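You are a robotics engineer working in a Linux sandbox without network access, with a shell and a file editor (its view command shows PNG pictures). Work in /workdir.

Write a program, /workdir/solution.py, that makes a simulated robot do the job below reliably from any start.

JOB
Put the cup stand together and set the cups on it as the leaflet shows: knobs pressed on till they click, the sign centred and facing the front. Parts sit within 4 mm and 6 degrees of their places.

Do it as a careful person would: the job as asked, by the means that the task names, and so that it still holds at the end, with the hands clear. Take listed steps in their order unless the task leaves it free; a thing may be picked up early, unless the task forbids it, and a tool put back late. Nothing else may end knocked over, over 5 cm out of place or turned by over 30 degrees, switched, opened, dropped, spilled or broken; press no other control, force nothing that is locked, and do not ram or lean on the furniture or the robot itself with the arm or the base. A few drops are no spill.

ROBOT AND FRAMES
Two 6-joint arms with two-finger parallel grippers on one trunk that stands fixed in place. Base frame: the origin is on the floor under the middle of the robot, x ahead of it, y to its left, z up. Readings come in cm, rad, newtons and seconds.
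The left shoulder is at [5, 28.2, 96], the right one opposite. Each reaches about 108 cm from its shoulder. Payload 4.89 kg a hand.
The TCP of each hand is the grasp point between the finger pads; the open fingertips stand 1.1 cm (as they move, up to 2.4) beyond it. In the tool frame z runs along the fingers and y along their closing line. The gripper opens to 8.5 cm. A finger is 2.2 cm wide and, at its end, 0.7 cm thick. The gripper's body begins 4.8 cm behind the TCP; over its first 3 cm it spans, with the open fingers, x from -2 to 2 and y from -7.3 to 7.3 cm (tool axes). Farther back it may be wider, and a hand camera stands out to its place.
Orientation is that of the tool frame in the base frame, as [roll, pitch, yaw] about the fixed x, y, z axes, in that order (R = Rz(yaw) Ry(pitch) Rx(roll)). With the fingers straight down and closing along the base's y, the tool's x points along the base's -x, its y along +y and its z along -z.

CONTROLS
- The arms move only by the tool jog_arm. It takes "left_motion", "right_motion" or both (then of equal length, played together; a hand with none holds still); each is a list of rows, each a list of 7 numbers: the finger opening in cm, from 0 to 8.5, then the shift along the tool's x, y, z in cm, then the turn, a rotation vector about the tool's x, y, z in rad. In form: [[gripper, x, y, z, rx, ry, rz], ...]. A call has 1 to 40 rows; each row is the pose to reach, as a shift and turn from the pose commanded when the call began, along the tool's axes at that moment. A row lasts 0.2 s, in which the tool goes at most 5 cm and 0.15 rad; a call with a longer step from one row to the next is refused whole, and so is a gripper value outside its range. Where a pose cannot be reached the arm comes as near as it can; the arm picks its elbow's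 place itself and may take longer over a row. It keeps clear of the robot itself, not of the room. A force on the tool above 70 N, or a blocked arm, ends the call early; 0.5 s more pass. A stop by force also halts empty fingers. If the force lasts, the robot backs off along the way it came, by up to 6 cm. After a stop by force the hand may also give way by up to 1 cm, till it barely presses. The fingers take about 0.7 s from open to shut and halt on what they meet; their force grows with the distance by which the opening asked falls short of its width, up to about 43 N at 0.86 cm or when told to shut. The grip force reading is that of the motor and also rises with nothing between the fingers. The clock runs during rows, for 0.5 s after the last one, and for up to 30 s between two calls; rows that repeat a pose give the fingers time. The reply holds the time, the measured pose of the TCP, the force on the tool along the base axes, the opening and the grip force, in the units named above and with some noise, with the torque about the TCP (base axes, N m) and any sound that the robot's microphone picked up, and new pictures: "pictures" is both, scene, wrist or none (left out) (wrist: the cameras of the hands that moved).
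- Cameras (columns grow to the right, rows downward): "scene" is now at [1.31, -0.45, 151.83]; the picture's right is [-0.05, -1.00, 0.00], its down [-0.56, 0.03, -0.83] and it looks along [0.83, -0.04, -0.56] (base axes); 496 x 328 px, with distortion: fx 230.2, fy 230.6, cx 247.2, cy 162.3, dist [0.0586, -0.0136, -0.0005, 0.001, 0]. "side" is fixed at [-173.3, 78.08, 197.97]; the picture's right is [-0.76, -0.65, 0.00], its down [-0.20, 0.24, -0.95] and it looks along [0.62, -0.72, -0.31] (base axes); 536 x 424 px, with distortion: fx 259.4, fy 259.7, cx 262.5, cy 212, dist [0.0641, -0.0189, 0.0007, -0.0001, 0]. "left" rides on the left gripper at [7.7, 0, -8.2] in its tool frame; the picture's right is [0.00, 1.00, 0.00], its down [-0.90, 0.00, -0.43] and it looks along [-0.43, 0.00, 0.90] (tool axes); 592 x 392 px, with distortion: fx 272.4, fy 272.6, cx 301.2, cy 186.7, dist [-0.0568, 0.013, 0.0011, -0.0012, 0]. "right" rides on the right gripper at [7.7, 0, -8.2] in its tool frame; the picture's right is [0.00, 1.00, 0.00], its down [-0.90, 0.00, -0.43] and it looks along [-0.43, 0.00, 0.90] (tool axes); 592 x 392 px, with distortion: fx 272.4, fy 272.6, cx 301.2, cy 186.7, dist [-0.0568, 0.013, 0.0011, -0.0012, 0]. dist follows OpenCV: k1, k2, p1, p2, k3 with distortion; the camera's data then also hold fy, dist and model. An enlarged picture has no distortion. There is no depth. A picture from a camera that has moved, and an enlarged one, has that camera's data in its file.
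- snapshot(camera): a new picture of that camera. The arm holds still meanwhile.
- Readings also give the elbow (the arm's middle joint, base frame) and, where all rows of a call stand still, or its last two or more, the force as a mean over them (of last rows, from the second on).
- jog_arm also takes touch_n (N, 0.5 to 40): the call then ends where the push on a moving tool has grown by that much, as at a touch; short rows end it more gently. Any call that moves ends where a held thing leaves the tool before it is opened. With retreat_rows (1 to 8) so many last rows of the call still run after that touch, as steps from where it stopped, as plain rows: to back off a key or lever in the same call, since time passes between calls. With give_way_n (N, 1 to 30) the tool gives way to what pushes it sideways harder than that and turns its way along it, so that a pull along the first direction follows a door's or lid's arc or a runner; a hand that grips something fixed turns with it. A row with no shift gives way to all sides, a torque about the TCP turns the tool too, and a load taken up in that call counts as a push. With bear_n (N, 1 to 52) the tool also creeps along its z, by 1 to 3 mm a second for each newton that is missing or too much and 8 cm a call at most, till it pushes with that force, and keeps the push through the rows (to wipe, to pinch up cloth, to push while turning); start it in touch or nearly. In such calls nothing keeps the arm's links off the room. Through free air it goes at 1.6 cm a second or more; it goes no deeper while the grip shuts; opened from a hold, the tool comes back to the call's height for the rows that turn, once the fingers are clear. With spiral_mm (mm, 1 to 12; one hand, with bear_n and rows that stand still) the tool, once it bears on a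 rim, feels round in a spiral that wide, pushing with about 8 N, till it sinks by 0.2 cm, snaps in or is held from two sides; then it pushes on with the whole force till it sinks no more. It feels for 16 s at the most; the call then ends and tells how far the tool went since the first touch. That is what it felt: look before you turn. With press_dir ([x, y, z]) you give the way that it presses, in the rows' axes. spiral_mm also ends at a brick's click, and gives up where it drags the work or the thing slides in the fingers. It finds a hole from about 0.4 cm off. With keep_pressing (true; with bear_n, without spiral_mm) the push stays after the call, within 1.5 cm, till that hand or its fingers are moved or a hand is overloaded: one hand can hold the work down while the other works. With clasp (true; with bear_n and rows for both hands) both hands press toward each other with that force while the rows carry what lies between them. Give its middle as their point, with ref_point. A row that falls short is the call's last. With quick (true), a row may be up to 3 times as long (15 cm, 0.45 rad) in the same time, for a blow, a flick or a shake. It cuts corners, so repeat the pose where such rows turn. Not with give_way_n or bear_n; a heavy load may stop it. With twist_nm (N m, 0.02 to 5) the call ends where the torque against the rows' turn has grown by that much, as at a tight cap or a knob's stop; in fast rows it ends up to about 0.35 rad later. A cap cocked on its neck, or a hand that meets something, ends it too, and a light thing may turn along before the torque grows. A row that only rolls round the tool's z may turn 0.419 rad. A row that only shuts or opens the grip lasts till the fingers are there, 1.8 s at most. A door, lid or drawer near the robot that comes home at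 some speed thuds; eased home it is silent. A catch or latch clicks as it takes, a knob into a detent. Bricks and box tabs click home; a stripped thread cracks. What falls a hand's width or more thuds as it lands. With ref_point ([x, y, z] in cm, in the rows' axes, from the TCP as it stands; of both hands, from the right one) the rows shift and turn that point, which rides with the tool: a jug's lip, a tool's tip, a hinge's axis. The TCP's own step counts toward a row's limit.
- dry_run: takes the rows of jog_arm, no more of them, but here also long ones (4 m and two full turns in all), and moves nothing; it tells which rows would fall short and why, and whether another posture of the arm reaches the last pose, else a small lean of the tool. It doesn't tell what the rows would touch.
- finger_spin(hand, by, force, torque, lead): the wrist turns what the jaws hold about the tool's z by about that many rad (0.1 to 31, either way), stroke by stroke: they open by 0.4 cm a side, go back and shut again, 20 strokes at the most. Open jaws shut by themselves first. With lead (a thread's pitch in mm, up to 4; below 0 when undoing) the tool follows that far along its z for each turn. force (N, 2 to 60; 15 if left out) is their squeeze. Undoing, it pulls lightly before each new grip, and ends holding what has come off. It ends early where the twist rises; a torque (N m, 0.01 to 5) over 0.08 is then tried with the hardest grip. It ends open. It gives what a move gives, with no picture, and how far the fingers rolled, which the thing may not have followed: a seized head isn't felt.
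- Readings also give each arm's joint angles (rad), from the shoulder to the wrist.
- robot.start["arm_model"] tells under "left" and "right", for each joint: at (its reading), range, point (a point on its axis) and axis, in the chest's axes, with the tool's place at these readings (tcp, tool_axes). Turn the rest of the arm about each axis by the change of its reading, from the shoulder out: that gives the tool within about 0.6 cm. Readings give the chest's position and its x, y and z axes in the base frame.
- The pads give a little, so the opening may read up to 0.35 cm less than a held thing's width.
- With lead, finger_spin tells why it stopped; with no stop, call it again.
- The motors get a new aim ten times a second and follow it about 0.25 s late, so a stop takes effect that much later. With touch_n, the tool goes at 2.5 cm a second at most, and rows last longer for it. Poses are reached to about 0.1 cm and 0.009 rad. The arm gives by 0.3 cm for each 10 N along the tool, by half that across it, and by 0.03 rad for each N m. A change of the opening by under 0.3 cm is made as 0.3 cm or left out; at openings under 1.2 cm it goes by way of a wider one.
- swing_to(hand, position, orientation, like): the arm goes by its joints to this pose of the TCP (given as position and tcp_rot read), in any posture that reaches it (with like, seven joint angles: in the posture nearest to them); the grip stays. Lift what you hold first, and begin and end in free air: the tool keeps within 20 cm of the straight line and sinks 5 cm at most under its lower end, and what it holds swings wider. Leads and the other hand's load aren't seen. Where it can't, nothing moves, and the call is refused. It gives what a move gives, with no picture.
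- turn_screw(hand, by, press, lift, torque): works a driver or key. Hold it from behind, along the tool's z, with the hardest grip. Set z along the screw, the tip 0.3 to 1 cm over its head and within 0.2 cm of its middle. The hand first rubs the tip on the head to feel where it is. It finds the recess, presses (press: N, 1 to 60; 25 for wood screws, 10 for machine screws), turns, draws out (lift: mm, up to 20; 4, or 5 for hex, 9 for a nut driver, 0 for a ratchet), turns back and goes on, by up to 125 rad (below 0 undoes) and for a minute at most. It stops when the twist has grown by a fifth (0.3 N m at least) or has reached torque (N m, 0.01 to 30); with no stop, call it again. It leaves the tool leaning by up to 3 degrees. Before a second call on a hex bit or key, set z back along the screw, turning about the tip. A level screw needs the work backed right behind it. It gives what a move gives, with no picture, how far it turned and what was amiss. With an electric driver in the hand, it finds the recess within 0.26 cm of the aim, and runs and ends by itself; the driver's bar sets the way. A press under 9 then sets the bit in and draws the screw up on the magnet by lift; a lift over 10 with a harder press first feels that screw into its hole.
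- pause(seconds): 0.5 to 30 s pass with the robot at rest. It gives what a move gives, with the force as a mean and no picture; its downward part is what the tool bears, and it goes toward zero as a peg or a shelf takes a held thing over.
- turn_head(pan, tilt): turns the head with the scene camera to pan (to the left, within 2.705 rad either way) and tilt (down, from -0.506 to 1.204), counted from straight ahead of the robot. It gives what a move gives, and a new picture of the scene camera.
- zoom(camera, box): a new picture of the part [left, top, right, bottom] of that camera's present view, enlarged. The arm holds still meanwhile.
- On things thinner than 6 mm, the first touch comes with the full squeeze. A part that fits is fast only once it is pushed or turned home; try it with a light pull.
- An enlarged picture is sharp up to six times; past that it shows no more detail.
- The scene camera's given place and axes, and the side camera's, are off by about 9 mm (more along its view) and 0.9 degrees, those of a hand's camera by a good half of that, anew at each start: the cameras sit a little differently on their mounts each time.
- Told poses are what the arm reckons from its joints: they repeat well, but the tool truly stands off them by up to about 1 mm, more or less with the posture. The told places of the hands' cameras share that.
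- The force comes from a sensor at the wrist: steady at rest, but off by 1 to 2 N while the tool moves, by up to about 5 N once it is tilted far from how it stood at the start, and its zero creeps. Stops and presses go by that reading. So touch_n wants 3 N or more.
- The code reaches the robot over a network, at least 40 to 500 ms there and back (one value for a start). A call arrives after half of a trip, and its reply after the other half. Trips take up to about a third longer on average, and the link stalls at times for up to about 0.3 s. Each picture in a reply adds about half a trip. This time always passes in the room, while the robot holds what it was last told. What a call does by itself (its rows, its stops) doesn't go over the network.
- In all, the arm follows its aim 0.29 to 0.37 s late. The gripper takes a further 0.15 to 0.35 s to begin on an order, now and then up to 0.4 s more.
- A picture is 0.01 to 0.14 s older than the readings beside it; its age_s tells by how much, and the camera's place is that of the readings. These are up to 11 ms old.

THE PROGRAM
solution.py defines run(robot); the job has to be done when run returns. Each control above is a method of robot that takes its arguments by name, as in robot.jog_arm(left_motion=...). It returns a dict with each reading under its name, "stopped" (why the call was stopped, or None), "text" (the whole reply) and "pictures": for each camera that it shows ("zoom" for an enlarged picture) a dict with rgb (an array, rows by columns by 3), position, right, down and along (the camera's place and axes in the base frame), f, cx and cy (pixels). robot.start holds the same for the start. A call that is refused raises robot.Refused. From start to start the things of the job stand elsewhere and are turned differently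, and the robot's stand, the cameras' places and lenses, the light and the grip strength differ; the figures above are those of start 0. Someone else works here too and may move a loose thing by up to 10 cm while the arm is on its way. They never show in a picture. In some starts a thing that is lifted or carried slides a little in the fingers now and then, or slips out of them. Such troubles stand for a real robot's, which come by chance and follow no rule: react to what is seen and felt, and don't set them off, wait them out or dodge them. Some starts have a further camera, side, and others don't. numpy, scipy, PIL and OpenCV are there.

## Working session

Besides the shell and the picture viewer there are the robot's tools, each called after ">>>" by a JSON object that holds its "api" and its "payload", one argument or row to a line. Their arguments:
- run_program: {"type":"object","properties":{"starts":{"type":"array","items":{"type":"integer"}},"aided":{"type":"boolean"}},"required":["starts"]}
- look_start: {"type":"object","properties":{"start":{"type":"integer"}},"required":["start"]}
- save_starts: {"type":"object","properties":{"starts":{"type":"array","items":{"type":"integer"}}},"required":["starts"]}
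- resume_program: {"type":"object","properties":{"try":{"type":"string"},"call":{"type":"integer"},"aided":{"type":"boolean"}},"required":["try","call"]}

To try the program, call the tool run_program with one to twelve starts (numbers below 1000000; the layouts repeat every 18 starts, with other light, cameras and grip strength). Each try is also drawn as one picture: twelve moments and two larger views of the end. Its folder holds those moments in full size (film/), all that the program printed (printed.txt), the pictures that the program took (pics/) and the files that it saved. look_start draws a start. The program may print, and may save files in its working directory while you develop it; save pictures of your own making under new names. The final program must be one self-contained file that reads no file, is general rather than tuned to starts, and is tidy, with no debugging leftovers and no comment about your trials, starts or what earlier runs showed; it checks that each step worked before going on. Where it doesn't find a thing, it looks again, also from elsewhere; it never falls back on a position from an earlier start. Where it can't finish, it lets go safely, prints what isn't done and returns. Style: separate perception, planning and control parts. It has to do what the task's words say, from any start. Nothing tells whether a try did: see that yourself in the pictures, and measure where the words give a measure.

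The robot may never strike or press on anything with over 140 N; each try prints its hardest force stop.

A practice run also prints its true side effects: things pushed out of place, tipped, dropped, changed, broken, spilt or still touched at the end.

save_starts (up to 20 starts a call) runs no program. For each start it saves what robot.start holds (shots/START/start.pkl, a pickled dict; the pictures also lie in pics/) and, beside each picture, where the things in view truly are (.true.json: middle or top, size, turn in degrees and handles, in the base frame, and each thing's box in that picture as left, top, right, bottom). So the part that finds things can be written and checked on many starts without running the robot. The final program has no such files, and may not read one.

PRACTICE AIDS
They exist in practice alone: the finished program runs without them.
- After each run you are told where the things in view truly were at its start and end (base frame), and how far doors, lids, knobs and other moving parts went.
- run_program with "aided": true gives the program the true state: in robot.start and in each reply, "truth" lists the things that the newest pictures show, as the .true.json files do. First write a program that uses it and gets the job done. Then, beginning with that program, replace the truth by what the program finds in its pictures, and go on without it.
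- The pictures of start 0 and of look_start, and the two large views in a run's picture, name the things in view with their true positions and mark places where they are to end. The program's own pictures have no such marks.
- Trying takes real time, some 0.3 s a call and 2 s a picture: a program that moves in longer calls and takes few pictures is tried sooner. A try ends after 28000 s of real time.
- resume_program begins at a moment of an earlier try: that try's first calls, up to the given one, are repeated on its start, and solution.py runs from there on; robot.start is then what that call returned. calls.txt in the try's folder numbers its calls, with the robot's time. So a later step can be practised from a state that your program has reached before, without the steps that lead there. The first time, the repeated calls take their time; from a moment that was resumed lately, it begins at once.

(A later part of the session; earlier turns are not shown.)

```bash
cd /workdir/dev && cat src/h_job.py wrap.py mk.sh show.sh
```

```text
# =============================================================================
# THE JOB
# =============================================================================

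TRIES = 5
LOOK_HEIGHT = 4.5


class Job:
    def __init__(self, robot):
        self.hands = [Hand(robot, side) for side in ("left", "right")]
        self.scene = Scene(0.0)

    def do(self):
        """Fills the first empty seat, again and again.  After a setback it frees the hands and looks anew."""
        setbacks, unsure = collections.Counter(), False
        while True:
            seat = next(iter(self.scene.empty_seats()), None)
            try:
                if not self.scene.things:
                    self.survey()
                elif unsure or not seat:
                    self.free_hands()
                    self.look_again()
                    if not self.scene.empty_seats():
                        return
                else:
                    self.fill(seat)
                unsure = False
            except Setback:
                setbacks[seat] += 1
                unsure = True
                if setbacks[seat] == TRIES:
                    raise

    def finish(self):
        """Leaves both hands empty and clear, as far as that can be done."""
        for hand in self.hands:
            for step in (self.put_back, self.lay_down, self.rest):
                with contextlib.suppress(Setback):
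                    step(hand)

    # ---- Getting about ----

    def go(self, hand, goal):
        route = hand.arm.route(hand.pose, goal, hand.body(), self.scene.obstacles(hand.load))
        if route is None:
            raise Setback("there is no free way")
        if not hand.follow(route):
            raise Setback(hand.stopped)

    def rest(self, hand):
        if apart(hand.pose, rest_pose(hand.arm)) > 1:
            self.go(hand, rest_pose(hand.arm))

    def travel(self, hand, goal):
        for other in self.hands:
            if other is not hand:
                self.rest(other)
        self.go(hand, goal)

    def free_hands(self):
        for hand in self.hands:
            self.put_back(hand)

    # ---- Looking ----

    def look_at(self, hand, point, yaw, distance, tilt, points=None):
        floor = max(thing.corners()[:, 2].max() for thing in self.scene.things) + 2
        self.travel(hand, view_pose(hand.arm, point, yaw, distance, tilt, floor))
        return hand.picture(points)

    def survey(self):
        """Finds the table and all that is on it, and calibrates the hands' cameras on the base."""
        pictures, albums = [], []
        for hand in self.hands:
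            hand.mount = np.eye(4)
            hand.rise(SAFE_HEIGHT - 2 - hand.pose[2, 3], 4.0)
            for place in survey_poses(hand.arm):
                hand.move(place, 4.0)
                pictures.append(hand.picture())
            hand.move(rest_pose(hand.arm), 4.0)
        scene = self.scene = Scene(table_height(pictures))
        for hand in self.hands:
            albums.append([picture for picture in pictures if picture.hand is hand])
            hand.table_tint = table_tint(albums[-1], scene.height)
        survey = Survey(pictures, scene.height)
        scene.table = survey.table_outline()
        scene.base = find_base(survey, scene)
        for hand, album in zip(self.hands, albums):
            for view in BASE_VIEWS:
                hand.move(view_pose(hand.arm, scene.base.pose[:3, 3], *view, scene.height + 24), 4.0)
                album.append(hand.picture(scene.base.corners()))
            hand.move(rest_pose(hand.arm), 4.0)
        if not calibrate(scene.base, albums):
            raise Setback("the base was not found")
        scene.height, scene.centre, scene.things = scene.base.pose[2, 3], scene.base.pose[:2, 3].copy(), [scene.base]
        survey = Survey(pictures, scene.height)
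        scene.table = survey.table_outline()
        scene.leaflet = find_leaflet(survey, scene)
        find_parts(survey, scene)
        scene.bare = survey.bare_table() | covered(Solid.union(thing.solid().grown(2.5) for thing in scene.things))
        self.search(pictures)

    def look_again(self):
        pictures = []
        for hand in self.hands:
            for place in survey_poses(hand.arm):
                self.travel(hand, place)
                pictures.append(hand.picture())
        refresh(self.scene, pictures)
        self.search(pictures)

    def search(self, pictures):
        """Looks from further places for as long as a part is missing, and sees which way the sign faces."""
        scene = self.scene
        for hand in self.hands:
            if any(missing(scene, seat) for seat in scene.seats):
                pictures = pictures + [self.look_at(hand, *view)
                                       for view in search_views(hand.arm, np.append(scene.centre, scene.height))]
                find_parts(Survey(pictures, scene.height), scene)
        for sign in scene.others(*scene.stand()):
            if sign.shape is SIGN:
                face_print(sign, self.look_at(self.hands[1], sign.corners().mean(0), 0, 34, 0.5, sign.corners()))

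    # ---- Handling a part ----

    def take(self, transfer):
        hand, thing, grip = transfer.hand, transfer.thing, transfer.grip
        hand.grip = grip.opening
        self.travel(hand, hand.arm.drawn_in(shift(z=LOOK_HEIGHT) @ transfer.start @ grip.pose))
        if not track(self.scene, [thing], [hand.picture(thing.corners())], ON_TABLE, 0.8):
            raise Setback(f"the {thing.name} is not where it was")
        thing.pose = transfer.start = like_pose(thing.shape, thing.pose, transfer.start)
        hand.transfer = transfer
        hand.move(shift(z=3.0) @ thing.pose @ grip.pose, 1.0)
        if not hand.move(thing.pose @ grip.pose, 0.5, touch_n=TOUCH):
            raise Setback(f"the fingers met something beside the {thing.name}")
        hand.set_fingers(0)
        if not hand.holds():
            raise Setback(f"the fingers missed the {thing.name}")
        hand.load, hand.hold = thing, inverse(grip.pose)

    def lift(self, hand):
        if not hand.rise(lift_out(hand.load), 0.5) or not hand.holds():
            raise Setback(f"the {hand.load.name} did not come up")

    def check_hold(self, hand, pictures):
        """Measures how the part lies in the fingers.  False if the pictures do not tell."""
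        if not hand.holds():
            raise Setback(f"the {hand.load.name} has left the fingers")
        found = track_load(self.scene, hand.load, pictures, hand.pads())
        hand.hold = inverse(hand.pose) @ hand.load.pose
        return found

    def let_go(self, hand):
        opening, hand.load, hand.transfer = hand.transfer.grip.opening, None, None
        hand.set_fingers(opening)
        hand.move(hand.arm.drawn_in(shift(z=LOOK_HEIGHT) @ hand.pose, 0.5), 1.0)

    def put_down(self, hand, place, depth=0.0):
        thing, above = hand.load, shift(z=depth + HOVER) @ place
        self.travel(hand, above @ inverse(hand.hold))
        self.check_hold(hand, [hand.picture(thing.corners())])
        hand.move(above @ inverse(hand.hold), 0.5)
        hand.move(shift(z=-0.4) @ place @ inverse(hand.hold), 0.2, touch_n=TOUCH)
        if thing.pose[2, 3] > place[2, 3] + 0.6:
            raise Setback(f"the {thing.name} cannot be set down")
        self.let_go(hand)
        thing.pose = place

    def put_back(self, hand):
        """Empties the hand: a part that it still holds goes back to where it came from."""
        if hand.load:
            hand.set_fingers(0)
            if hand.holds():
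                hand.rise(3.0)
                return self.put_down(hand, hand.transfer.start, lift_out(hand.load) - HOVER)
            self.scene.forget(hand.load)
        if hand.transfer:
            self.let_go(hand)

    def lay_down(self, hand):
        """Lowers what the hand holds until it rests on something, and lets go."""
        if hand.load:
            drop = hand.load.corners()[:, 2].min() - self.scene.height + 0.5
            hand.move(shift(z=-drop) @ hand.pose, 0.3, touch_n=TOUCH)
            self.let_go(hand)

    def set_aside(self, transfer):
        hand, thing = transfer.hand, transfer.thing
        self.take(transfer)
        self.lift(hand)
        self.put_down(hand, transfer.goal)
        if not track(self.scene, [thing], [hand.picture(thing.corners())], ON_TABLE, 0.8):
            raise Setback(f"the {thing.name} is not where it was put")

    # ---- The base ----

    def place_base(self):
        scene = self.scene
        site = plan_site(scene, self.hands)
        later = scene.foreseen(site, scene.steps[2][-1])
        for knob in sorted(scene.loose(scene.steps[2][-1]), key=lambda thing: thing.pose[0, 3]):
            if knob in in_the_way(scene, site) or taking_cost(later, self.hands, knob, knob.pose) > 6:
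                transfer = plan_parking(scene, self.hands, knob, swept(scene.base, site), later)
                if not transfer:
                    raise Setback("there is no room to set a knob aside")
                self.set_aside(transfer)
        if misfit(scene.base, site) < (0.5, 0.03):
            return
        transfer = plan_slide(scene, self.hands, site)
        if not transfer:
            raise Setback("the base cannot be slid")
        hand = transfer.hand
        self.take(transfer)
        hand.follow([place @ inverse(hand.hold) for place in slide(scene.base.pose, site, 0.6)[1:]])
        self.let_go(hand)
        scene.base.pose = site
        if not track(scene, [scene.base], [hand.picture()], ON_TABLE, 1.5):
            raise Setback("the base is not where it was slid")

    # ---- Filling a seat ----

    def fill(self, seat):
        """Fills the seat, or takes one step toward that."""
        scene = self.scene
        if scene.stand() == [scene.base]:
            self.place_base()
        blockers = scene.blockers(seat)
        things = [thing for thing in scene.loose(seat) if thing in blockers or not blockers]
        if blockers and things != blockers:
            transfer = plan_parking(scene, self.hands, blockers[0], Solid.of(), scene)
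        elif not things:
            raise Setback(f"no {seat.name} was found")
        else:
            transfer = plan_seat(scene, self.hands, seat, things)
            if transfer:
                return self.bring(transfer, seat)
            transfer = plan_stopover(scene, self.hands, things, scene.place_of(seat), seat.depth)
        if not transfer:
            raise Setback(f"the {seat.name} cannot be brought to its seat")
        self.set_aside(transfer)

    def bring(self, transfer, seat):
        hand, thing = transfer.hand, transfer.thing
        self.take(transfer)
        self.lift(hand)
        hand.sounds = ""
        for height in (0, 6, 0):
            self.travel(hand, hand.arm.drawn_in(shift(z=seat.depth + HOVER + height) @ transfer.goal @ inverse(hand.hold)))
            if height:
                self.check_hold(hand, [hand.picture(thing.corners())])
                self.go(hand, shift(z=seat.depth + HOVER) @ transfer.goal @ inverse(hand.hold))
            if self.line_up(hand, seat) and self.insert(hand, seat):
                break
        else:
            raise Setback(f"the {seat.name} does not go in")
        self.let_go(hand)
        thing.pose = like_pose(seat.shape, self.scene.place_of(seat), thing.pose)
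        self.check_seat(hand, seat, thing)

    def home(self, hand, seat):
        """The tool's pose at which the held part would be in its seat."""
        return like_pose(seat.shape, self.scene.place_of(seat), hand.load.pose) @ inverse(hand.hold)

    def line_up(self, hand, seat):
        """Brings the held part to just above its seat.  False if it cannot be seen how it lies in the fingers."""
        scene, thing = self.scene, hand.load
        for _ in range(3):
            place = scene.place_of(seat)
            around = np.vstack([thing.corners(), Solid.of(((-4, 4), (-4, 4), (-2, 0))).moved(place).corners()])
            pictures = [hand.picture(around)]
            if not self.check_hold(hand, pictures):
                return False
            if not track(scene, scene.stand(), pictures, SETTLED, 0.4, place):
                raise Setback("the stand is not where it was")
            off, angle = misfit(thing, shift(z=seat.depth + HOVER) @ scene.place_of(seat))
            hand.move(shift(z=seat.depth + HOVER) @ self.home(hand, seat), 0.3)
            if off < 0.3 and angle < 0.04:
                break
        return True

    def insert(self, hand, seat):
        """Lowers the part into its seat and presses it home.  False, with the part lifted again, if it does not go in."""
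        def proud():
            return hand.pose[2, 3] - home[2, 3]

        home = self.home(hand, seat)
        hand.move(shift(z=seat.depth + 0.4) @ home, 0.4, touch_n=2 * TOUCH)
        hand.move(shift(z=-0.3) @ home, 0.15, touch_n=TOUCH)
        if not hand.holds():
            raise Setback(f"the {seat.name} has left the fingers")
        if proud() > max(seat.depth - 0.25, 0.4):
            hand.press(10, spiral_mm=3)
        if seat.shape is KNOB:
            for force in (20, 35, 52):
                if not hand.sounds and (force == 20 or proud() < seat.depth / 2):
                    hand.press(force, 1.4)
            done = bool(hand.sounds) and proud() < seat.depth / 2
        else:
            if proud() > 0.15:
                hand.press(12, 1.0)
            done = proud() < max(seat.depth / 2, 0.3)
        if not done:
            hand.rise(seat.depth + HOVER - proud(), 0.4)
        return done

    def check_seat(self, hand, seat, thing):
        """Looks at the part, from one place after another, until it is seen to sit well."""
        scene, pictures = self.scene, []
        points = np.vstack([thing.corners(), Solid.of(((-7, 7), (-7, 7), (0, 0))).moved(thing.pose).corners()])
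        for view in CHECK_VIEWS:
            pictures.append(self.look_at(hand, points.mean(0), *view, points))
            if seat.shape in (POST, SIGN) and len(pictures) < 2 or not track(scene, scene.stand(), pictures, ON_TABLE, 1.0):
                continue
            place = thing.pose = like_pose(seat.shape, scene.place_of(seat), thing.pose)
            if track(scene, [thing], pictures, IN_SEAT, 0.5) and all(np.less(misfit(thing, place), (0.3, 0.07))):
                thing.pose = thing.pose if seat.shape in (POST, SIGN) else place
                seat.part = thing
                return
        raise Setback(f"the {seat.name} is not seen to sit well")


def run(robot):
    job = Job(robot)
    try:
        job.do()
    except Setback as setback:
        print(f"Stopped, because {setback}.")
    job.finish()
    for seat in job.scene.empty_seats():
        print(f"Not done: a {seat.name} is not in its place.")


# ======== DEV ========
import os, time, pickle, traceback, sys
from PIL import Image
np.set_printoptions(precision=2, suppress=True, linewidth=200)
_LOG = open("dev.log", "w"); _N = [0, 0]; _JOB = []
def _log(*a): print(*a, file=_LOG, flush=True)
def _six(T): return np.r_[T[:3, 3], np.degrees(turn_vector(T[:3, :3]))]
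class _Robot:
    def __init__(s, r): s._r = r; s.start = r.start; s.Refused = r.Refused
    def __getattr__(s, k):
        f = getattr(s._r, k)
        def g(*a, **kw):
            r = f(*a, **kw); _N[0] += 1
            if k == "jog_arm":
                side = "left" if "left_motion" in kw else "right"; m = kw[side + "_motion"]
                o = {a: b for a, b in kw.items() if "motion" not in a and a not in ("pictures", "press_dir")}
                extra = {a: b for a, b in r.items() if not a.startswith(("left_", "right_", "chest", "head")) and a not in ("t", "text", "pictures", "stopped", "truth") and "joints allow" not in a and "stopped in" not in a}
                _log(f" #{_N[0]} t{r['t']:.0f} {side[0]} n{len(m)} g{m[-1][0]:.1f}", o or "", "->", np.array(r[side + "_position"]), "op", r[side + "_opening"], "F", r[side + "_wrist_force"], (r["stopped"] or "").split("; the commanded")[0].replace("the force on the tool changed by as much as was asked", "TOUCH"), extra or "")
            elif k not in ("zoom", "snapshot"): _log(f" #{_N[0]} {k}", kw, r.get("stopped"))
            return r
        return g
def _overlay(p, things, others):
    im = (255 * np.clip(p.rgb * (110 / p.rgb.mean()) / 255, 0, 1) ** .8).astype(np.uint8); k = 900 / im.shape[1]
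    im = cv2.resize(im, None, fx=k, fy=k, interpolation=cv2.INTER_CUBIC)
    r = visible_edges(things, others, p, p.pose[:3, 3])
    for u in p.pixels(r[:, MID]) if len(r) else []:
        cv2.circle(im, tuple(int(v) for v in np.round(((u + .5) * k - .5) * 16)), 24, (0, 255, 0), -1, cv2.LINE_AA, 4)
    return im
def _dump(things): return [(t.shape.name, t.pose.copy(), t.colour) for t in things]
_track, _fit, _last = track, fit, [None]
def fit(*a, **k):
    _last[0] = _fit(*a, **k); return _last[0]
def track(scene, things, pictures, spread, slack, pivot=None):
    before = _dump(things); P = things[0].pose if pivot is None else pivot.copy()
    ok = _track(scene, things, pictures, spread, slack, pivot); m = _last[0]; _N[1] += 1
    name = f"f{_N[1]:03d}_{things[0].shape.name.replace(' ', '')}"
    _log(f"  {name} #{_N[0]} sup {m.support:.2f}/{m.weakest:.2f} n {m.seen:.0f} d", _six(inverse(P) @ m.motion @ P), "OK" if ok else "BAD")
    shown = things if ok else [Thing(t.shape, m.motion @ t.pose) for t in things]
    Image.fromarray(_overlay(pictures[-1], shown, scene.others(*things))).save(name + ".jpg", quality=80)
    return ok
_tl = track_load
def track_load(scene, thing, pictures, pads):
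    before = thing.pose.copy(); ok = _tl(scene, thing, pictures, pads); _N[1] += 1
    m = _fit([thing], pictures, (.01,) * 3 + (.001,) * 3, .1, scene.others(thing), pads)
    name = f"f{_N[1]:03d}_held{thing.shape.name}"
    _log(f"  {name} #{_N[0]} sup {m.support:.2f}/{m.weakest:.2f} n {m.seen:.0f} d", _six(inverse(pads) @ thing.pose @ inverse(before) @ pads), "OK" if ok else "BAD")
    Image.fromarray(_overlay(pictures[-1], [thing], scene.others(thing))).save(name + ".jpg", quality=80)
    return ok
def _trace(name):
    f = getattr(Job, name)
    def g(self, *a, **k):
        d = []
        for x in a:
            if isinstance(x, Transfer): d.append(f"{x.thing.name} {x.hand.side} cost {x.cost:.1f} grip {x.grip.pose[:3, 3]} tilt {math.acos(min(1, -x.grip.pose[2, 2])):.2f}")
            if isinstance(x, Seat): d.append(f"{x.name} {x.pose[:3, 3]}")
            if isinstance(x, np.ndarray) and x.shape == (4, 4): d.append(str(x[:3, 3]))
        _log(name.upper(), *d)
        try:
            r = f(self, *a, **k)
        except Setback as e:
            if not hasattr(e, "told"):
                e.told = 1; _log("SETBACK", e); _SET.append(f"#{_N[0]} {e}"[:100])
                if len(_SET) > _MAXSET: raise RuntimeError("too many setbacks")
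            raise
        if name in ("fill", "survey", "look_again"): _save(self)
        if name in ("survey", "look_again"): _log("  things", len(self.scene.things), "missing", sorted({s.name for s in self.scene.seats if missing(self.scene, s)}), "empty", sum(not s.part for s in self.scene.seats))
        if name == "survey": _log("  base", _six(self.scene.base.pose), [_six(h.mount) for h in self.hands])
        if name == "fill" and a[0].shape in (POST, SIGN): _log("  misfit", np.array(misfit(a[0].part, self.scene.place_of(a[0]))) * (1, 57.3) if a[0].part else None)
        return r
    setattr(Job, name, g)
_SET = []
def _save(job):
    sc = job.scene
    pickle.dump(dict(table=sc.table, bare=sc.bare, height=sc.height, centre=sc.centre, leaflet=sc.leaflet and sc.leaflet.pose, things=_dump(sc.things),
                     parts=[sc.things.index(s.part) if s.part else None for s in sc.seats], base=sc.things.index(sc.base),
                     hands=[(h.mount, h.table_tint, h.lens, h.grip) for h in job.hands], n=_N[0]), open(f"state_{_N[0]}.pkl", "wb"))
def _restore(job, path):
    D = pickle.load(open(path, "rb")); sc = job.scene = Scene(D["height"]); sc.table = D["table"]; sc.centre = D["centre"]; sc.bare = D["bare"]
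    names = {s.name: s for s in (BASE, SIDE, SHELF, KNOB, POST, SIGN, CUP, RACK, HOLDER)}
    sc.leaflet = Thing(LEAFLET, D["leaflet"]); sc.things = [Thing(names[n], rigid(P), c) for n, P, c in D["things"]]; sc.base = sc.things[D["base"]]
    for s, k in zip(sc.seats, D["parts"]): s.part = None if k is None else sc.things[k]
    for h, (m, t, l, g) in zip(job.hands, D["hands"]): h.mount, h.table_tint, h.lens, h.grip = m, t, l, g
    _N[0] = D["n"]
_RESUME = None; _MAXSET = 6
for _n in ("survey", "take", "lift", "set_aside", "place_base", "fill", "line_up", "insert", "put_down", "lay_down", "bring", "search", "check_seat", "look_again", "recover", "inspect"):
    if hasattr(Job, _n): _trace(_n)
_init = Job.__init__
def _new(self, robot):
    if _RESUME: robot.start = dict(robot.start, pictures={"left": None, "right": None})
    _init(self, robot); _JOB.append(self)
    if _RESUME: _restore(self, _RESUME)
Job.__init__ = _new
_run = run
def run(robot):
    t0 = time.time()
    try: _run(_Robot(robot))
    except Exception:
        _log(traceback.format_exc()); print(traceback.format_exc()[-150:])
    sc = _JOB[0].scene
    print("calls", _N[0], "real", round(time.time() - t0), "setbacks", _SET)
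    if sc and sc.things: pickle.dump((sc.table, sc.leaflet and sc.leaflet.pose, _dump(sc.things), [h.mount for h in _JOB[0].hands]), open("scene.pkl", "wb"))
_face = face_shows
def face_shows(*a):
    r = _face(*a); _log("  face", r); return r
_gone = is_gone
def is_gone(scene, thing, pictures):
    r = _gone(scene, thing, pictures); _log("  gone?", thing.name, thing.pose[:3, 3], f"{_last[0].support:.2f} {_last[0].seen:.0f}", r); return r
#!/bin/bash
cd /workdir
if [ "$1" = final ]; then cat dev/src/*.py > solution.py; else cat dev/src/*.py dev/wrap.py $1 > solution.py; fi
python -m py_compile solution.py && python -m pyflakes solution.py 2>/dev/null | grep -v "imported but\|redefinition" | head; wc -l solution.py
#!/bin/bash
# show.sh run from to : log lines between call numbers, without plain moves unless 4th arg
python - "$@" <<'PY'
import sys,re
r,a,b=sys.argv[1],int(sys.argv[2]),int(sys.argv[3]); n=0
for l in open(f'/workdir/runs/{r}/dev.log'):
    m=re.match(r' #(\d+)',l) or re.match(r'  f\d+_\w+ #(\d+)',l)
    if m: n=int(m.group(1))
    if a<=n<=b:
        if len(sys.argv)<5 and (re.match(r' #\d+ t\d+ . n\d+ g[\d.]+  -> .*\] +$',l.rstrip('\n')) or l.startswith(('LIFT','LET_GO','  misfit [0. 0.]')) or (l.startswith('  gone?') and 'False' in l)): continue
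        print(re.sub(' +',' ',l.rstrip())[:170])
PY
```

```bash
cd /workdir/dev && cat off.py sub.py sheet.py t_plan.py; ls; ls ../runs
```

```text
"""offline helpers"""
import sys, glob, pickle, time, types
from PIL import Image
SRC=''.join(open(f).read() for f in sorted(glob.glob('/workdir/dev/src/*.py')))
exec(compile(SRC,'/tmp/all.py','exec')); open('/tmp/all.py','w').write(SRC)
np.set_printoptions(precision=2,suppress=True,linewidth=200)
def load_log(path):
    D=pickle.load(open(path,'rb')); hands={s:types.SimpleNamespace(side=s,mount=np.eye(4)) for s in('left','right')}
    pics=[]
    for d in D['log']:
        p=Picture(d['data'],hands[d['side']],fingers(d['opening']).grown(.3).moved(d['pose'])); p.tag=d['tag']; p.tool=d['pose']; pics.append(p)
    return D['truth'],hands,pics
def true_things(truth,z=73):
    out=[]
    for t in truth:
        for key,sh in (('stand base',BASE),('stepped',SIDE),('post',POST),('shelf',SHELF),('sipping cup',CUP),('cup sign',SIGN),('black knob',KNOB)):
            if key in t['name']:
                out.append(Thing(sh,upright(*t['centre'][:2],t['foot_top_z'][0],math.radians(t['yaw'])),t['name'].split()[0] if sh is CUP else ''))
    return out
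def overlay(p,things,others=(),k=1.5):
    im=(255*np.clip(p.rgb*(110/p.rgb.mean())/255,0,1)**.8).astype(np.uint8); im=cv2.resize(im,None,fx=k,fy=k,interpolation=cv2.INTER_CUBIC)
    if things:
        r=visible_edges(things,others,p,p.pose[:3,3])
        for u in p.pixels(r[:,MID]) if len(r) else []: cv2.circle(im,tuple(np.round(((u+.5)*k-.5)*16).astype(int)),20,(0,255,0),-1,cv2.LINE_AA,4)
    return im
def sheet(ims,cols,path='/tmp/s.png',w=None):
    w=w or ims[0].shape[1]; h=int(ims[0].shape[0]*w/ims[0].shape[1])
    ims=[cv2.resize(i,(w,h),interpolation=cv2.INTER_AREA) for i in ims]
    while len(ims)%cols: ims.append(ims[0]*0)
    Image.fromarray(np.vstack([np.hstack(ims[i:i+cols]) for i in range(0,len(ims),cols)])).save(path)
def six(T): return np.r_[T[:3,3],np.degrees(turn_vector(T[:3,:3]))]
def load_scenes():
    out={}; names={s.name:s for s in (BASE,SIDE,SHELF,KNOB,POST,SIGN,CUP,RACK,HOLDER)}
    for k,(table,leaf,things) in pickle.load(open('/workdir/dev/scenes.pkl','rb')).items():
        sc=Scene(73.); sc.bare=GRID[...,1]<46; sc.table=table; sc.leaflet=Thing(LEAFLET,leaf); sc.things=[Thing(names[n],P.copy(),c) for n,P,c in things]; sc.base=sc.things[0]; sc.centre=sc.base.pose[:2,3].copy()
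        for t in sc.things:
            if t.shape is SIGN and t.pose[0,1]<0: t.pose=t.pose@upright(0,0,0,math.pi)
        out[k]=sc
    return out
ARMS=[types.SimpleNamespace(side=s,arm=Arm(s)) for s in('left','right')]
import json
NAMES={s.name:s for s in (BASE,SIDE,SHELF,KNOB,POST,SIGN,CUP,RACK,HOLDER)}
def load_pic(path,mount,opening,side='left',tint=None):
    d=json.load(open(path[:-4]+'.json')); d['rgb']=np.asarray(Image.open(path).convert('RGB'))
    h=types.SimpleNamespace(side=side,mount=mount,table_tint=tint)
    p=Picture(d,h,None); p.tool=p.told@inverse(CAMERA); p.screen=fingers(opening).grown(.3).moved(p.tool); return p
def load_state(path):
    D=pickle.load(open(path,'rb')); sc=Scene(D['height']); sc.table=D['table']; sc.centre=D['centre']; sc.bare=D.get('bare',np.ones(GRID.shape[:2],bool)); sc.leaflet=Thing(LEAFLET,D['leaflet'])
    sc.things=[Thing(NAMES[n],rigid(P),c) for n,P,c in D['things']]; sc.base=sc.things[D['base']]
    for s,k in zip(sc.seats,D['parts']): s.part=None if k is None else sc.things[k]
    return sc,D['hands']
def load_survey(run):
    hands={s:types.SimpleNamespace(side=s,mount=np.eye(4),table_tint=None) for s in('left','right')}; out=[]
    fs=[f for f in sorted(glob.glob(f'/workdir/runs/{run}/pics/*.png')) if '/000_' not in f]
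    for f,side in zip(fs,'llrrllllrrrr'):
        p=load_pic(f,None,8.5); p.hand=hands['left' if side=='l' else 'right']; out.append(p)
    return hands,out
def sub(p,*pairs):
    p='/workdir/dev/'+p; s=open(p).read()
    for a,b in pairs:
        assert s.count(a)>=1,(p,a)
        s=s.replace(a,b)
    open(p,'w').write(s)
def between(p,a,b,new):
    p='/workdir/dev/'+p; s=open(p).read(); i=s.index(a); j=s.index(b,i) if b else len(s)
    open(p,'w').write(s[:i]+new+s[j:])
import sys,glob
from PIL import Image, ImageDraw
def sheet(files,cols=3,out='/tmp/v.png',w=660):
    ims=[Image.open(f).convert('RGB') for f in files]
    ims=[i.resize((w,int(i.height*w/i.width)),Image.LANCZOS) for i in ims]
    h=max(i.height for i in ims)
    W=Image.new('RGB',(w*cols,h*((len(ims)+cols-1)//cols)))
    for k,i in enumerate(ims):
        ImageDraw.Draw(i).text((3,3),files[k].split('/')[-1],fill=(255,255,0))
        W.paste(i,((k%cols)*w,(k//cols)*h))
    W.save(out)
if __name__=='__main__':
    cols=int(sys.argv[1]); w=int(sys.argv[2]); sheet(sys.argv[4:],cols,sys.argv[3],w)
exec(open('/workdir/dev/off.py').read())
SC=load_scenes()
def tilt(t): return round(math.acos(-t.grip.pose[2,2]),2)
for k,sc in SC.items():
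    if len(sys.argv)>1 and k not in sys.argv[1:]: continue
    t0=time.time(); g=plan_site(sc,ARMS); way=in_the_way(sc,g)
    print(k,six(sc.base.pose)[[0,1,5]],'->',six(g)[[0,1,5]],'park',len(way),round(time.time()-t0,1),'s')
    later=sc.foreseen(g,sc.steps[2][-1])
    for th in sorted(sc.loose(sc.steps[2][-1]),key=lambda t:t.pose[0,3]):
        if not(th in way or taking_cost(later,ARMS,th,th.pose)>6): continue
        t=plan_parking(sc,ARMS,th,swept(sc.base,g),later)
        if not t: print('  NO PARK'); continue
        th.pose=t.goal; print(' ',t.goal[:2,3].round(),round(t.cost),end='')
    t=plan_slide(sc,ARMS,g); print('  slide',t and (t.hand.side,t.grip.pose[:2,3],round(t.cost,1)))
    sc.base.pose=g; out=[]
    for seat in sc.seats:
        t=plan_seat(sc,ARMS,seat,sc.loose(seat))
        if not t:
            t=plan_stopover(sc,ARMS,sc.loose(seat),g@seat.pose,seat.depth)
            if not t: out.append(seat.name+' NONE'); continue
            t.thing.pose=t.goal; out.append('STOP'); t=plan_transfer(sc,ARMS,sc.loose(seat),g@seat.pose,seat.depth)
        a=t.hand.arm; body=gripper(t.grip.width)+t.thing.shape.solid.moved(inverse(t.grip.pose))
        r=a.route(shift(z=lift_out(t.thing))@t.start@t.grip.pose,shift(z=seat.depth+HOVER)@t.goal@t.grip.pose,body,sc.obstacles(t.thing))
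        out.append(f"{seat.shape.name[:3]}{t.hand.side[0].upper()} {t.cost:.0f}/{tilt(t)}/{len(r) if r else 'NOROUTE'}")
        t.thing.pose=t.goal; seat.part=t.thing
    print('  ',' '.join(out),round(time.time()-t0,1),'s')
cal0.py
collect.py
exp1.py
exp_head.py
fit0.py
lib0.py
meas.py
meas2.py
meas3.py
mk.sh
off.py
res.py
scenes.pkl
sheet.py
show.sh
src
sub.py
t_cal.py
t_col.py
t_plan.py
t_search.py
util.py
wrap.py
002_start0
003_start0
004_start10
004_start14
004_start5
005_start14
006_start0
007_start0
008_start0
009_start0
010_start100
010_start101
010_start102
010_start103
010_start104
010_start105
010_start106
010_start107
010_start108
011_start0
012_start0
013_start0
014_start0
015_start0
015_start110
015_start111
015_start112
016_start113
016_start114
016_start115
016_start116
016_start117
016_start118
016_start119
016_start120
016_start121
016_start122
016_start123
016_start124
```

View /workdir/start0/pics/000_scene.png

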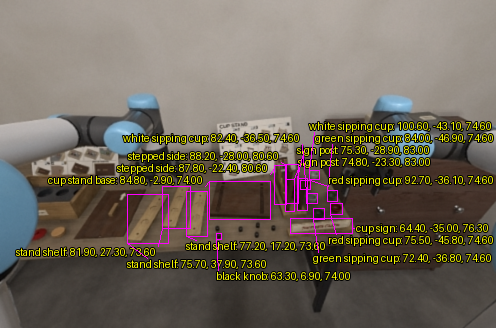

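```bash
cd /workdir/dev && ls ../runs/016_start117 | head -30; grep -n "FILL\|SETBACK" ../runs/016_start117/dev.log | head -30; ./show.sh 016_start117 0 110 all | tail -75
```

```text
calls.txt
dev.log
f001_knob.jpg
f002_heldknob.jpg
f003_knob.jpg
f004_knob.jpg
f005_heldknob.jpg
f006_knob.jpg
f007_knob.jpg
f008_base.jpg
f009_rack.jpg
f010_signholder.jpg
f011_shelf.jpg
f012_shelf.jpg
f013_shelf.jpg
f014_knob.jpg
f015_knob.jpg
f016_knob.jpg
f017_knob.jpg
f018_knob.jpg
f019_knob.jpg
f020_cup.jpg
f021_cup.jpg
f022_cup.jpg
f023_cup.jpg
f024_cup.jpg
f025_cup.jpg
f026_knob.jpg
f027_heldknob.jpg
f028_knob.jpg
25:FILL side [-10.   -1.5   1.2]
66:SETBACK the knob is not where it was
101:FILL side [-10.   -1.5   1.2]
195:SETBACK the side is not seen to sit well
230:FILL side [-10.   -1.5   1.2]
262:SETBACK the side is not seen to sit well
297:FILL side [-10.   -1.5   1.2]
329:SETBACK the side is not seen to sit well
364:FILL side [-10.   -1.5   1.2]
396:SETBACK the side is not seen to sit well
 f013_shelf #70 sup 0.74/0.69 n 317 d [ 0.02 -0.02 0. 0. 0. 0.01] OK
 f014_knob #70 sup 1.00/1.00 n 96 d [ 0.01 -0.02 0. 0. 0. -0.65] OK
 f015_knob #70 sup 0.25/0.13 n 84 d [ 0.51 0.46 0. 0. 0. -0.21] BAD
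 gone? knob [69.5 6.5 73.12] 0.12 84 True
 f016_knob #70 sup 1.00/1.00 n 72 d [-0.05 -0.09 0. 0. 0. -0.31] OK
 f017_knob #70 sup 1.00/1.00 n 72 d [-0.03 -0.07 0. 0. 0. 1.41] OK
 f018_knob #70 sup 1.00/1.00 n 72 d [0.01 0.01 0. 0. 0. 0.83] OK
 f019_knob #70 sup 1.00/1.00 n 96 d [-0. -0.02 0. 0. 0. -1.24] OK
 f020_cup #70 sup 0.85/0.75 n 124 d [ 0.02 -0.02 0. 0. 0. -2.59] OK
 f021_cup #70 sup 0.67/0.68 n 109 d [ 0. 0. 0. 0. 0. -0.12] OK
 f022_cup #70 sup 0.83/0.77 n 91 d [0.03 0.03 0. 0. 0. 5.91] OK
 f023_cup #70 sup 0.76/0.72 n 92 d [-0.03 0.1 0. 0. 0. -0.74] OK
 f024_cup #70 sup 0.70/0.57 n 100 d [ 0.06 -0.08 0. 0. 0. 0.16] OK
 f025_cup #70 sup 0.64/0.60 n 138 d [-0.04 0.03 0. 0. 0. -2.75] OK
 gone? side [ 86.93 -23.02 74.62] 0.88 292 False
 gone? side [ 86.75 -28.62 74.62] 0.84 267 False
 gone? post [ 73.94 -22.59 73.62] 0.88 196 False
 gone? post [ 73.75 -28.19 73.62] 0.95 196 False
 gone? sign [ 63.88 -33.62 73.72] 0.87 124 False
SEARCH
 #71 t156 r n8 g8.5 -> [ 51.41 -33.55 97.99] op 8.52 F [-0.6, -1.1, 0.9]
 face 0.34510520100593567
 things 23 missing [] empty 20
FILL side [-10. -1.5 1.2]
PLACE_BASE
SET_ASIDE knob left cost 0.7 grip [0. 0. 2.64] tilt 0.00
TAKE knob left cost 0.7 grip [0. 0. 2.64] tilt 0.00
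 #73 t172 r n5 g8.5 -> [ 49.98 -42.03 114.02] op 8.52 F [-1.2, -0.5, 0.2]
 #74 t176 l n15 g3.5 -> [68.28 -1.37 80.24] op 3.48 F [-1.0, 0.1, -0.5]
 f026_knob #75 sup 0.96/0.94 n 24 d [ 0.05 -0. 0. 0. 0. -0.6 ] OK
 #76 t177 l n2 g3.5 -> [68.17 -1.48 78.77] op 3.48 F [-0.5, -0.6, 0.0]
 #77 t179 l n7 g3.5 {'touch_n': 5.0} -> [68.18 -1.46 75.77] op 3.48 F [-0.8, -0.5, -0.3]
 #78 t180 l n1 g0.0 -> [68.19 -1.46 75.77] op 1.76 F [-0.1, -0.1, -0.2]
LIFT
 #79 t182 l n6 g0.0 -> [68.17 -1.43 78.79] op 1.76 F [-0.7, -0.4, -1.1]
PUT_DOWN [65.2 19.6 73.12]
 #80 t185 l n9 g0.0 -> [65.21 19.67 77.1 ] op 1.76 F [-0.5, 0.3, -0.2]
 f027_heldknob #81 sup 1.00/1.00 n 8 d [ 0.03 0.01 0.03 -0. -0.01 -0. ] OK
 #82 t186 l n1 g0.0 -> [65.22 19.52 77.1 ] op 1.76 F [-0.6, 0.0, -0.8]
 #83 t188 l n9 g0.0 {'touch_n': 5.0} -> [65.27 19.56 75.76] op 1.76 F [-0.4, -0.2, -0.1] stopped in row 9 (left hand): TOUCH
 #84 t190 l n1 g3.5 -> [65.27 19.56 75.76] op 3.52 F [-0.9, -0.3, -0.4]
 #85 t191 l n5 g3.5 -> [65.26 19.55 80.29] op 3.56 F [-0.7, -0.4, -1.4]
 f028_knob #86 sup 1.00/1.00 n 24 d [-0.03 0.01 0. 0. 0. -5.49] OK
SET_ASIDE knob right cost 0.1 grip [0. 0. 2.64] tilt 0.00
TAKE knob right cost 0.1 grip [0. 0. 2.64] tilt 0.00
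 #87 t195 l n12 g3.5 -> [ 50.04 42.22 113.85] op 3.52 F [0.1, 0.0, -1.2]
 #88 t199 r n16 g3.5 -> [ 70.07 -10.04 80.24] op 3.56 F [-0.3, -0.3, 0.2]
 f029_knob #89 sup 1.00/1.00 n 24 d [ 0.02 0.05 0. 0. 0. -0.72] OK
 #90 t200 r n2 g3.5 -> [ 70.09 -10.09 78.81] op 3.56 F [0.4, 0.0, 0.5]
 #91 t202 r n7 g3.5 {'touch_n': 5.0} -> [ 70.12 -10.08 75.75] op 3.56 F [-1.0, 0.1, 0.8]
 #92 t204 r n1 g0.0 -> [ 70.13 -10.08 75.76] op 1.8 F [-0.9, 0.0, 0.5]
LIFT
 #93 t205 r n6 g0.0 -> [ 70.05 -10.09 78.73] op 1.8 F [-0.6, 0.4, -0.2]
PUT_DOWN [ 77.2 -37.2 73.12]
 #94 t213 r n31 g0.0 -> [ 77.26 -37.11 77.15] op 1.8 F [-0.9, 0.1, 0.1]
 f030_heldknob #95 sup 1.00/1.00 n 9 d [ 0.01 -0. 0.02 -0. -0.01 -0. ] OK
 #96 t214 r n1 g0.0 -> [ 77.27 -37.22 77.16] op 1.8 F [-0.8, 0.0, 0.1]
 #97 t216 r n9 g0.0 {'touch_n': 5.0} -> [ 77.18 -37.21 75.75] op 1.8 F [-1.0, 0.5, 0.8] stopped in row 9 (right hand): TOUCH
 #98 t218 r n1 g3.5 -> [ 77.18 -37.21 75.75] op 3.48 F [-0.5, 0.5, 0.4]
 #99 t219 r n5 g3.5 -> [ 77.14 -37.2 80.24] op 3.48 F [-0.3, 0.4, -1.0]
 f031_knob #100 sup 1.00/1.00 n 24 d [-0.04 -0.03 0. 0. 0. -2.9 ] OK
SET_ASIDE knob right cost 0.9 grip [0. 0. 2.64] tilt 0.00
TAKE knob right cost 0.9 grip [0. 0. 2.64] tilt 0.00
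 #101 t229 r n35 g3.5 -> [ 70.68 -15.42 80.31] op 3.48 F [-0.8, -0.4, 1.3]
 f032_knob #102 sup 1.00/1.00 n 24 d [-0.01 0.08 0. 0. 0. 1.65] OK
 #103 t231 r n2 g3.5 -> [ 70.59 -15.32 78.75] op 3.48 F [-0.4, 0.5, 0.7]
 #104 t233 r n6 g3.5 {'touch_n': 5.0} -> [ 70.68 -15.4 75.74] op 3.48 F [-0.1, 0.5, 0.0]
 #105 t234 r n1 g0.0 -> [ 70.68 -15.41 75.79] op 1.76 F [0.0, 0.0, 0.7]
LIFT
 #106 t236 r n6 g0.0 -> [ 70.69 -15.41 78.75] op 1.76 F [-0.4, -0.4, -1.4]
PUT_DOWN [ 76.4 -41.6 73.12]
 #107 t243 r n30 g0.0 -> [ 76.35 -41.64 77.04] op 1.76 F [-0.4, 0.1, 0.4]
 f033_heldknob #108 sup 1.00/1.00 n 8 d [-0.02 -0.01 -0. -0. -0.01 -0. ] OK
 #109 t244 r n1 g0.0 -> [ 76.33 -41.55 77.05] op 1.76 F [-0.5, 0.3, 0.3]
 #110 t246 r n9 g0.0 {'touch_n': 5.0} -> [ 76.39 -41.59 75.81] op 1.76 F [-1.0, 0.1, 0.6] stopped in row 9 (right hand): TOUCH
```

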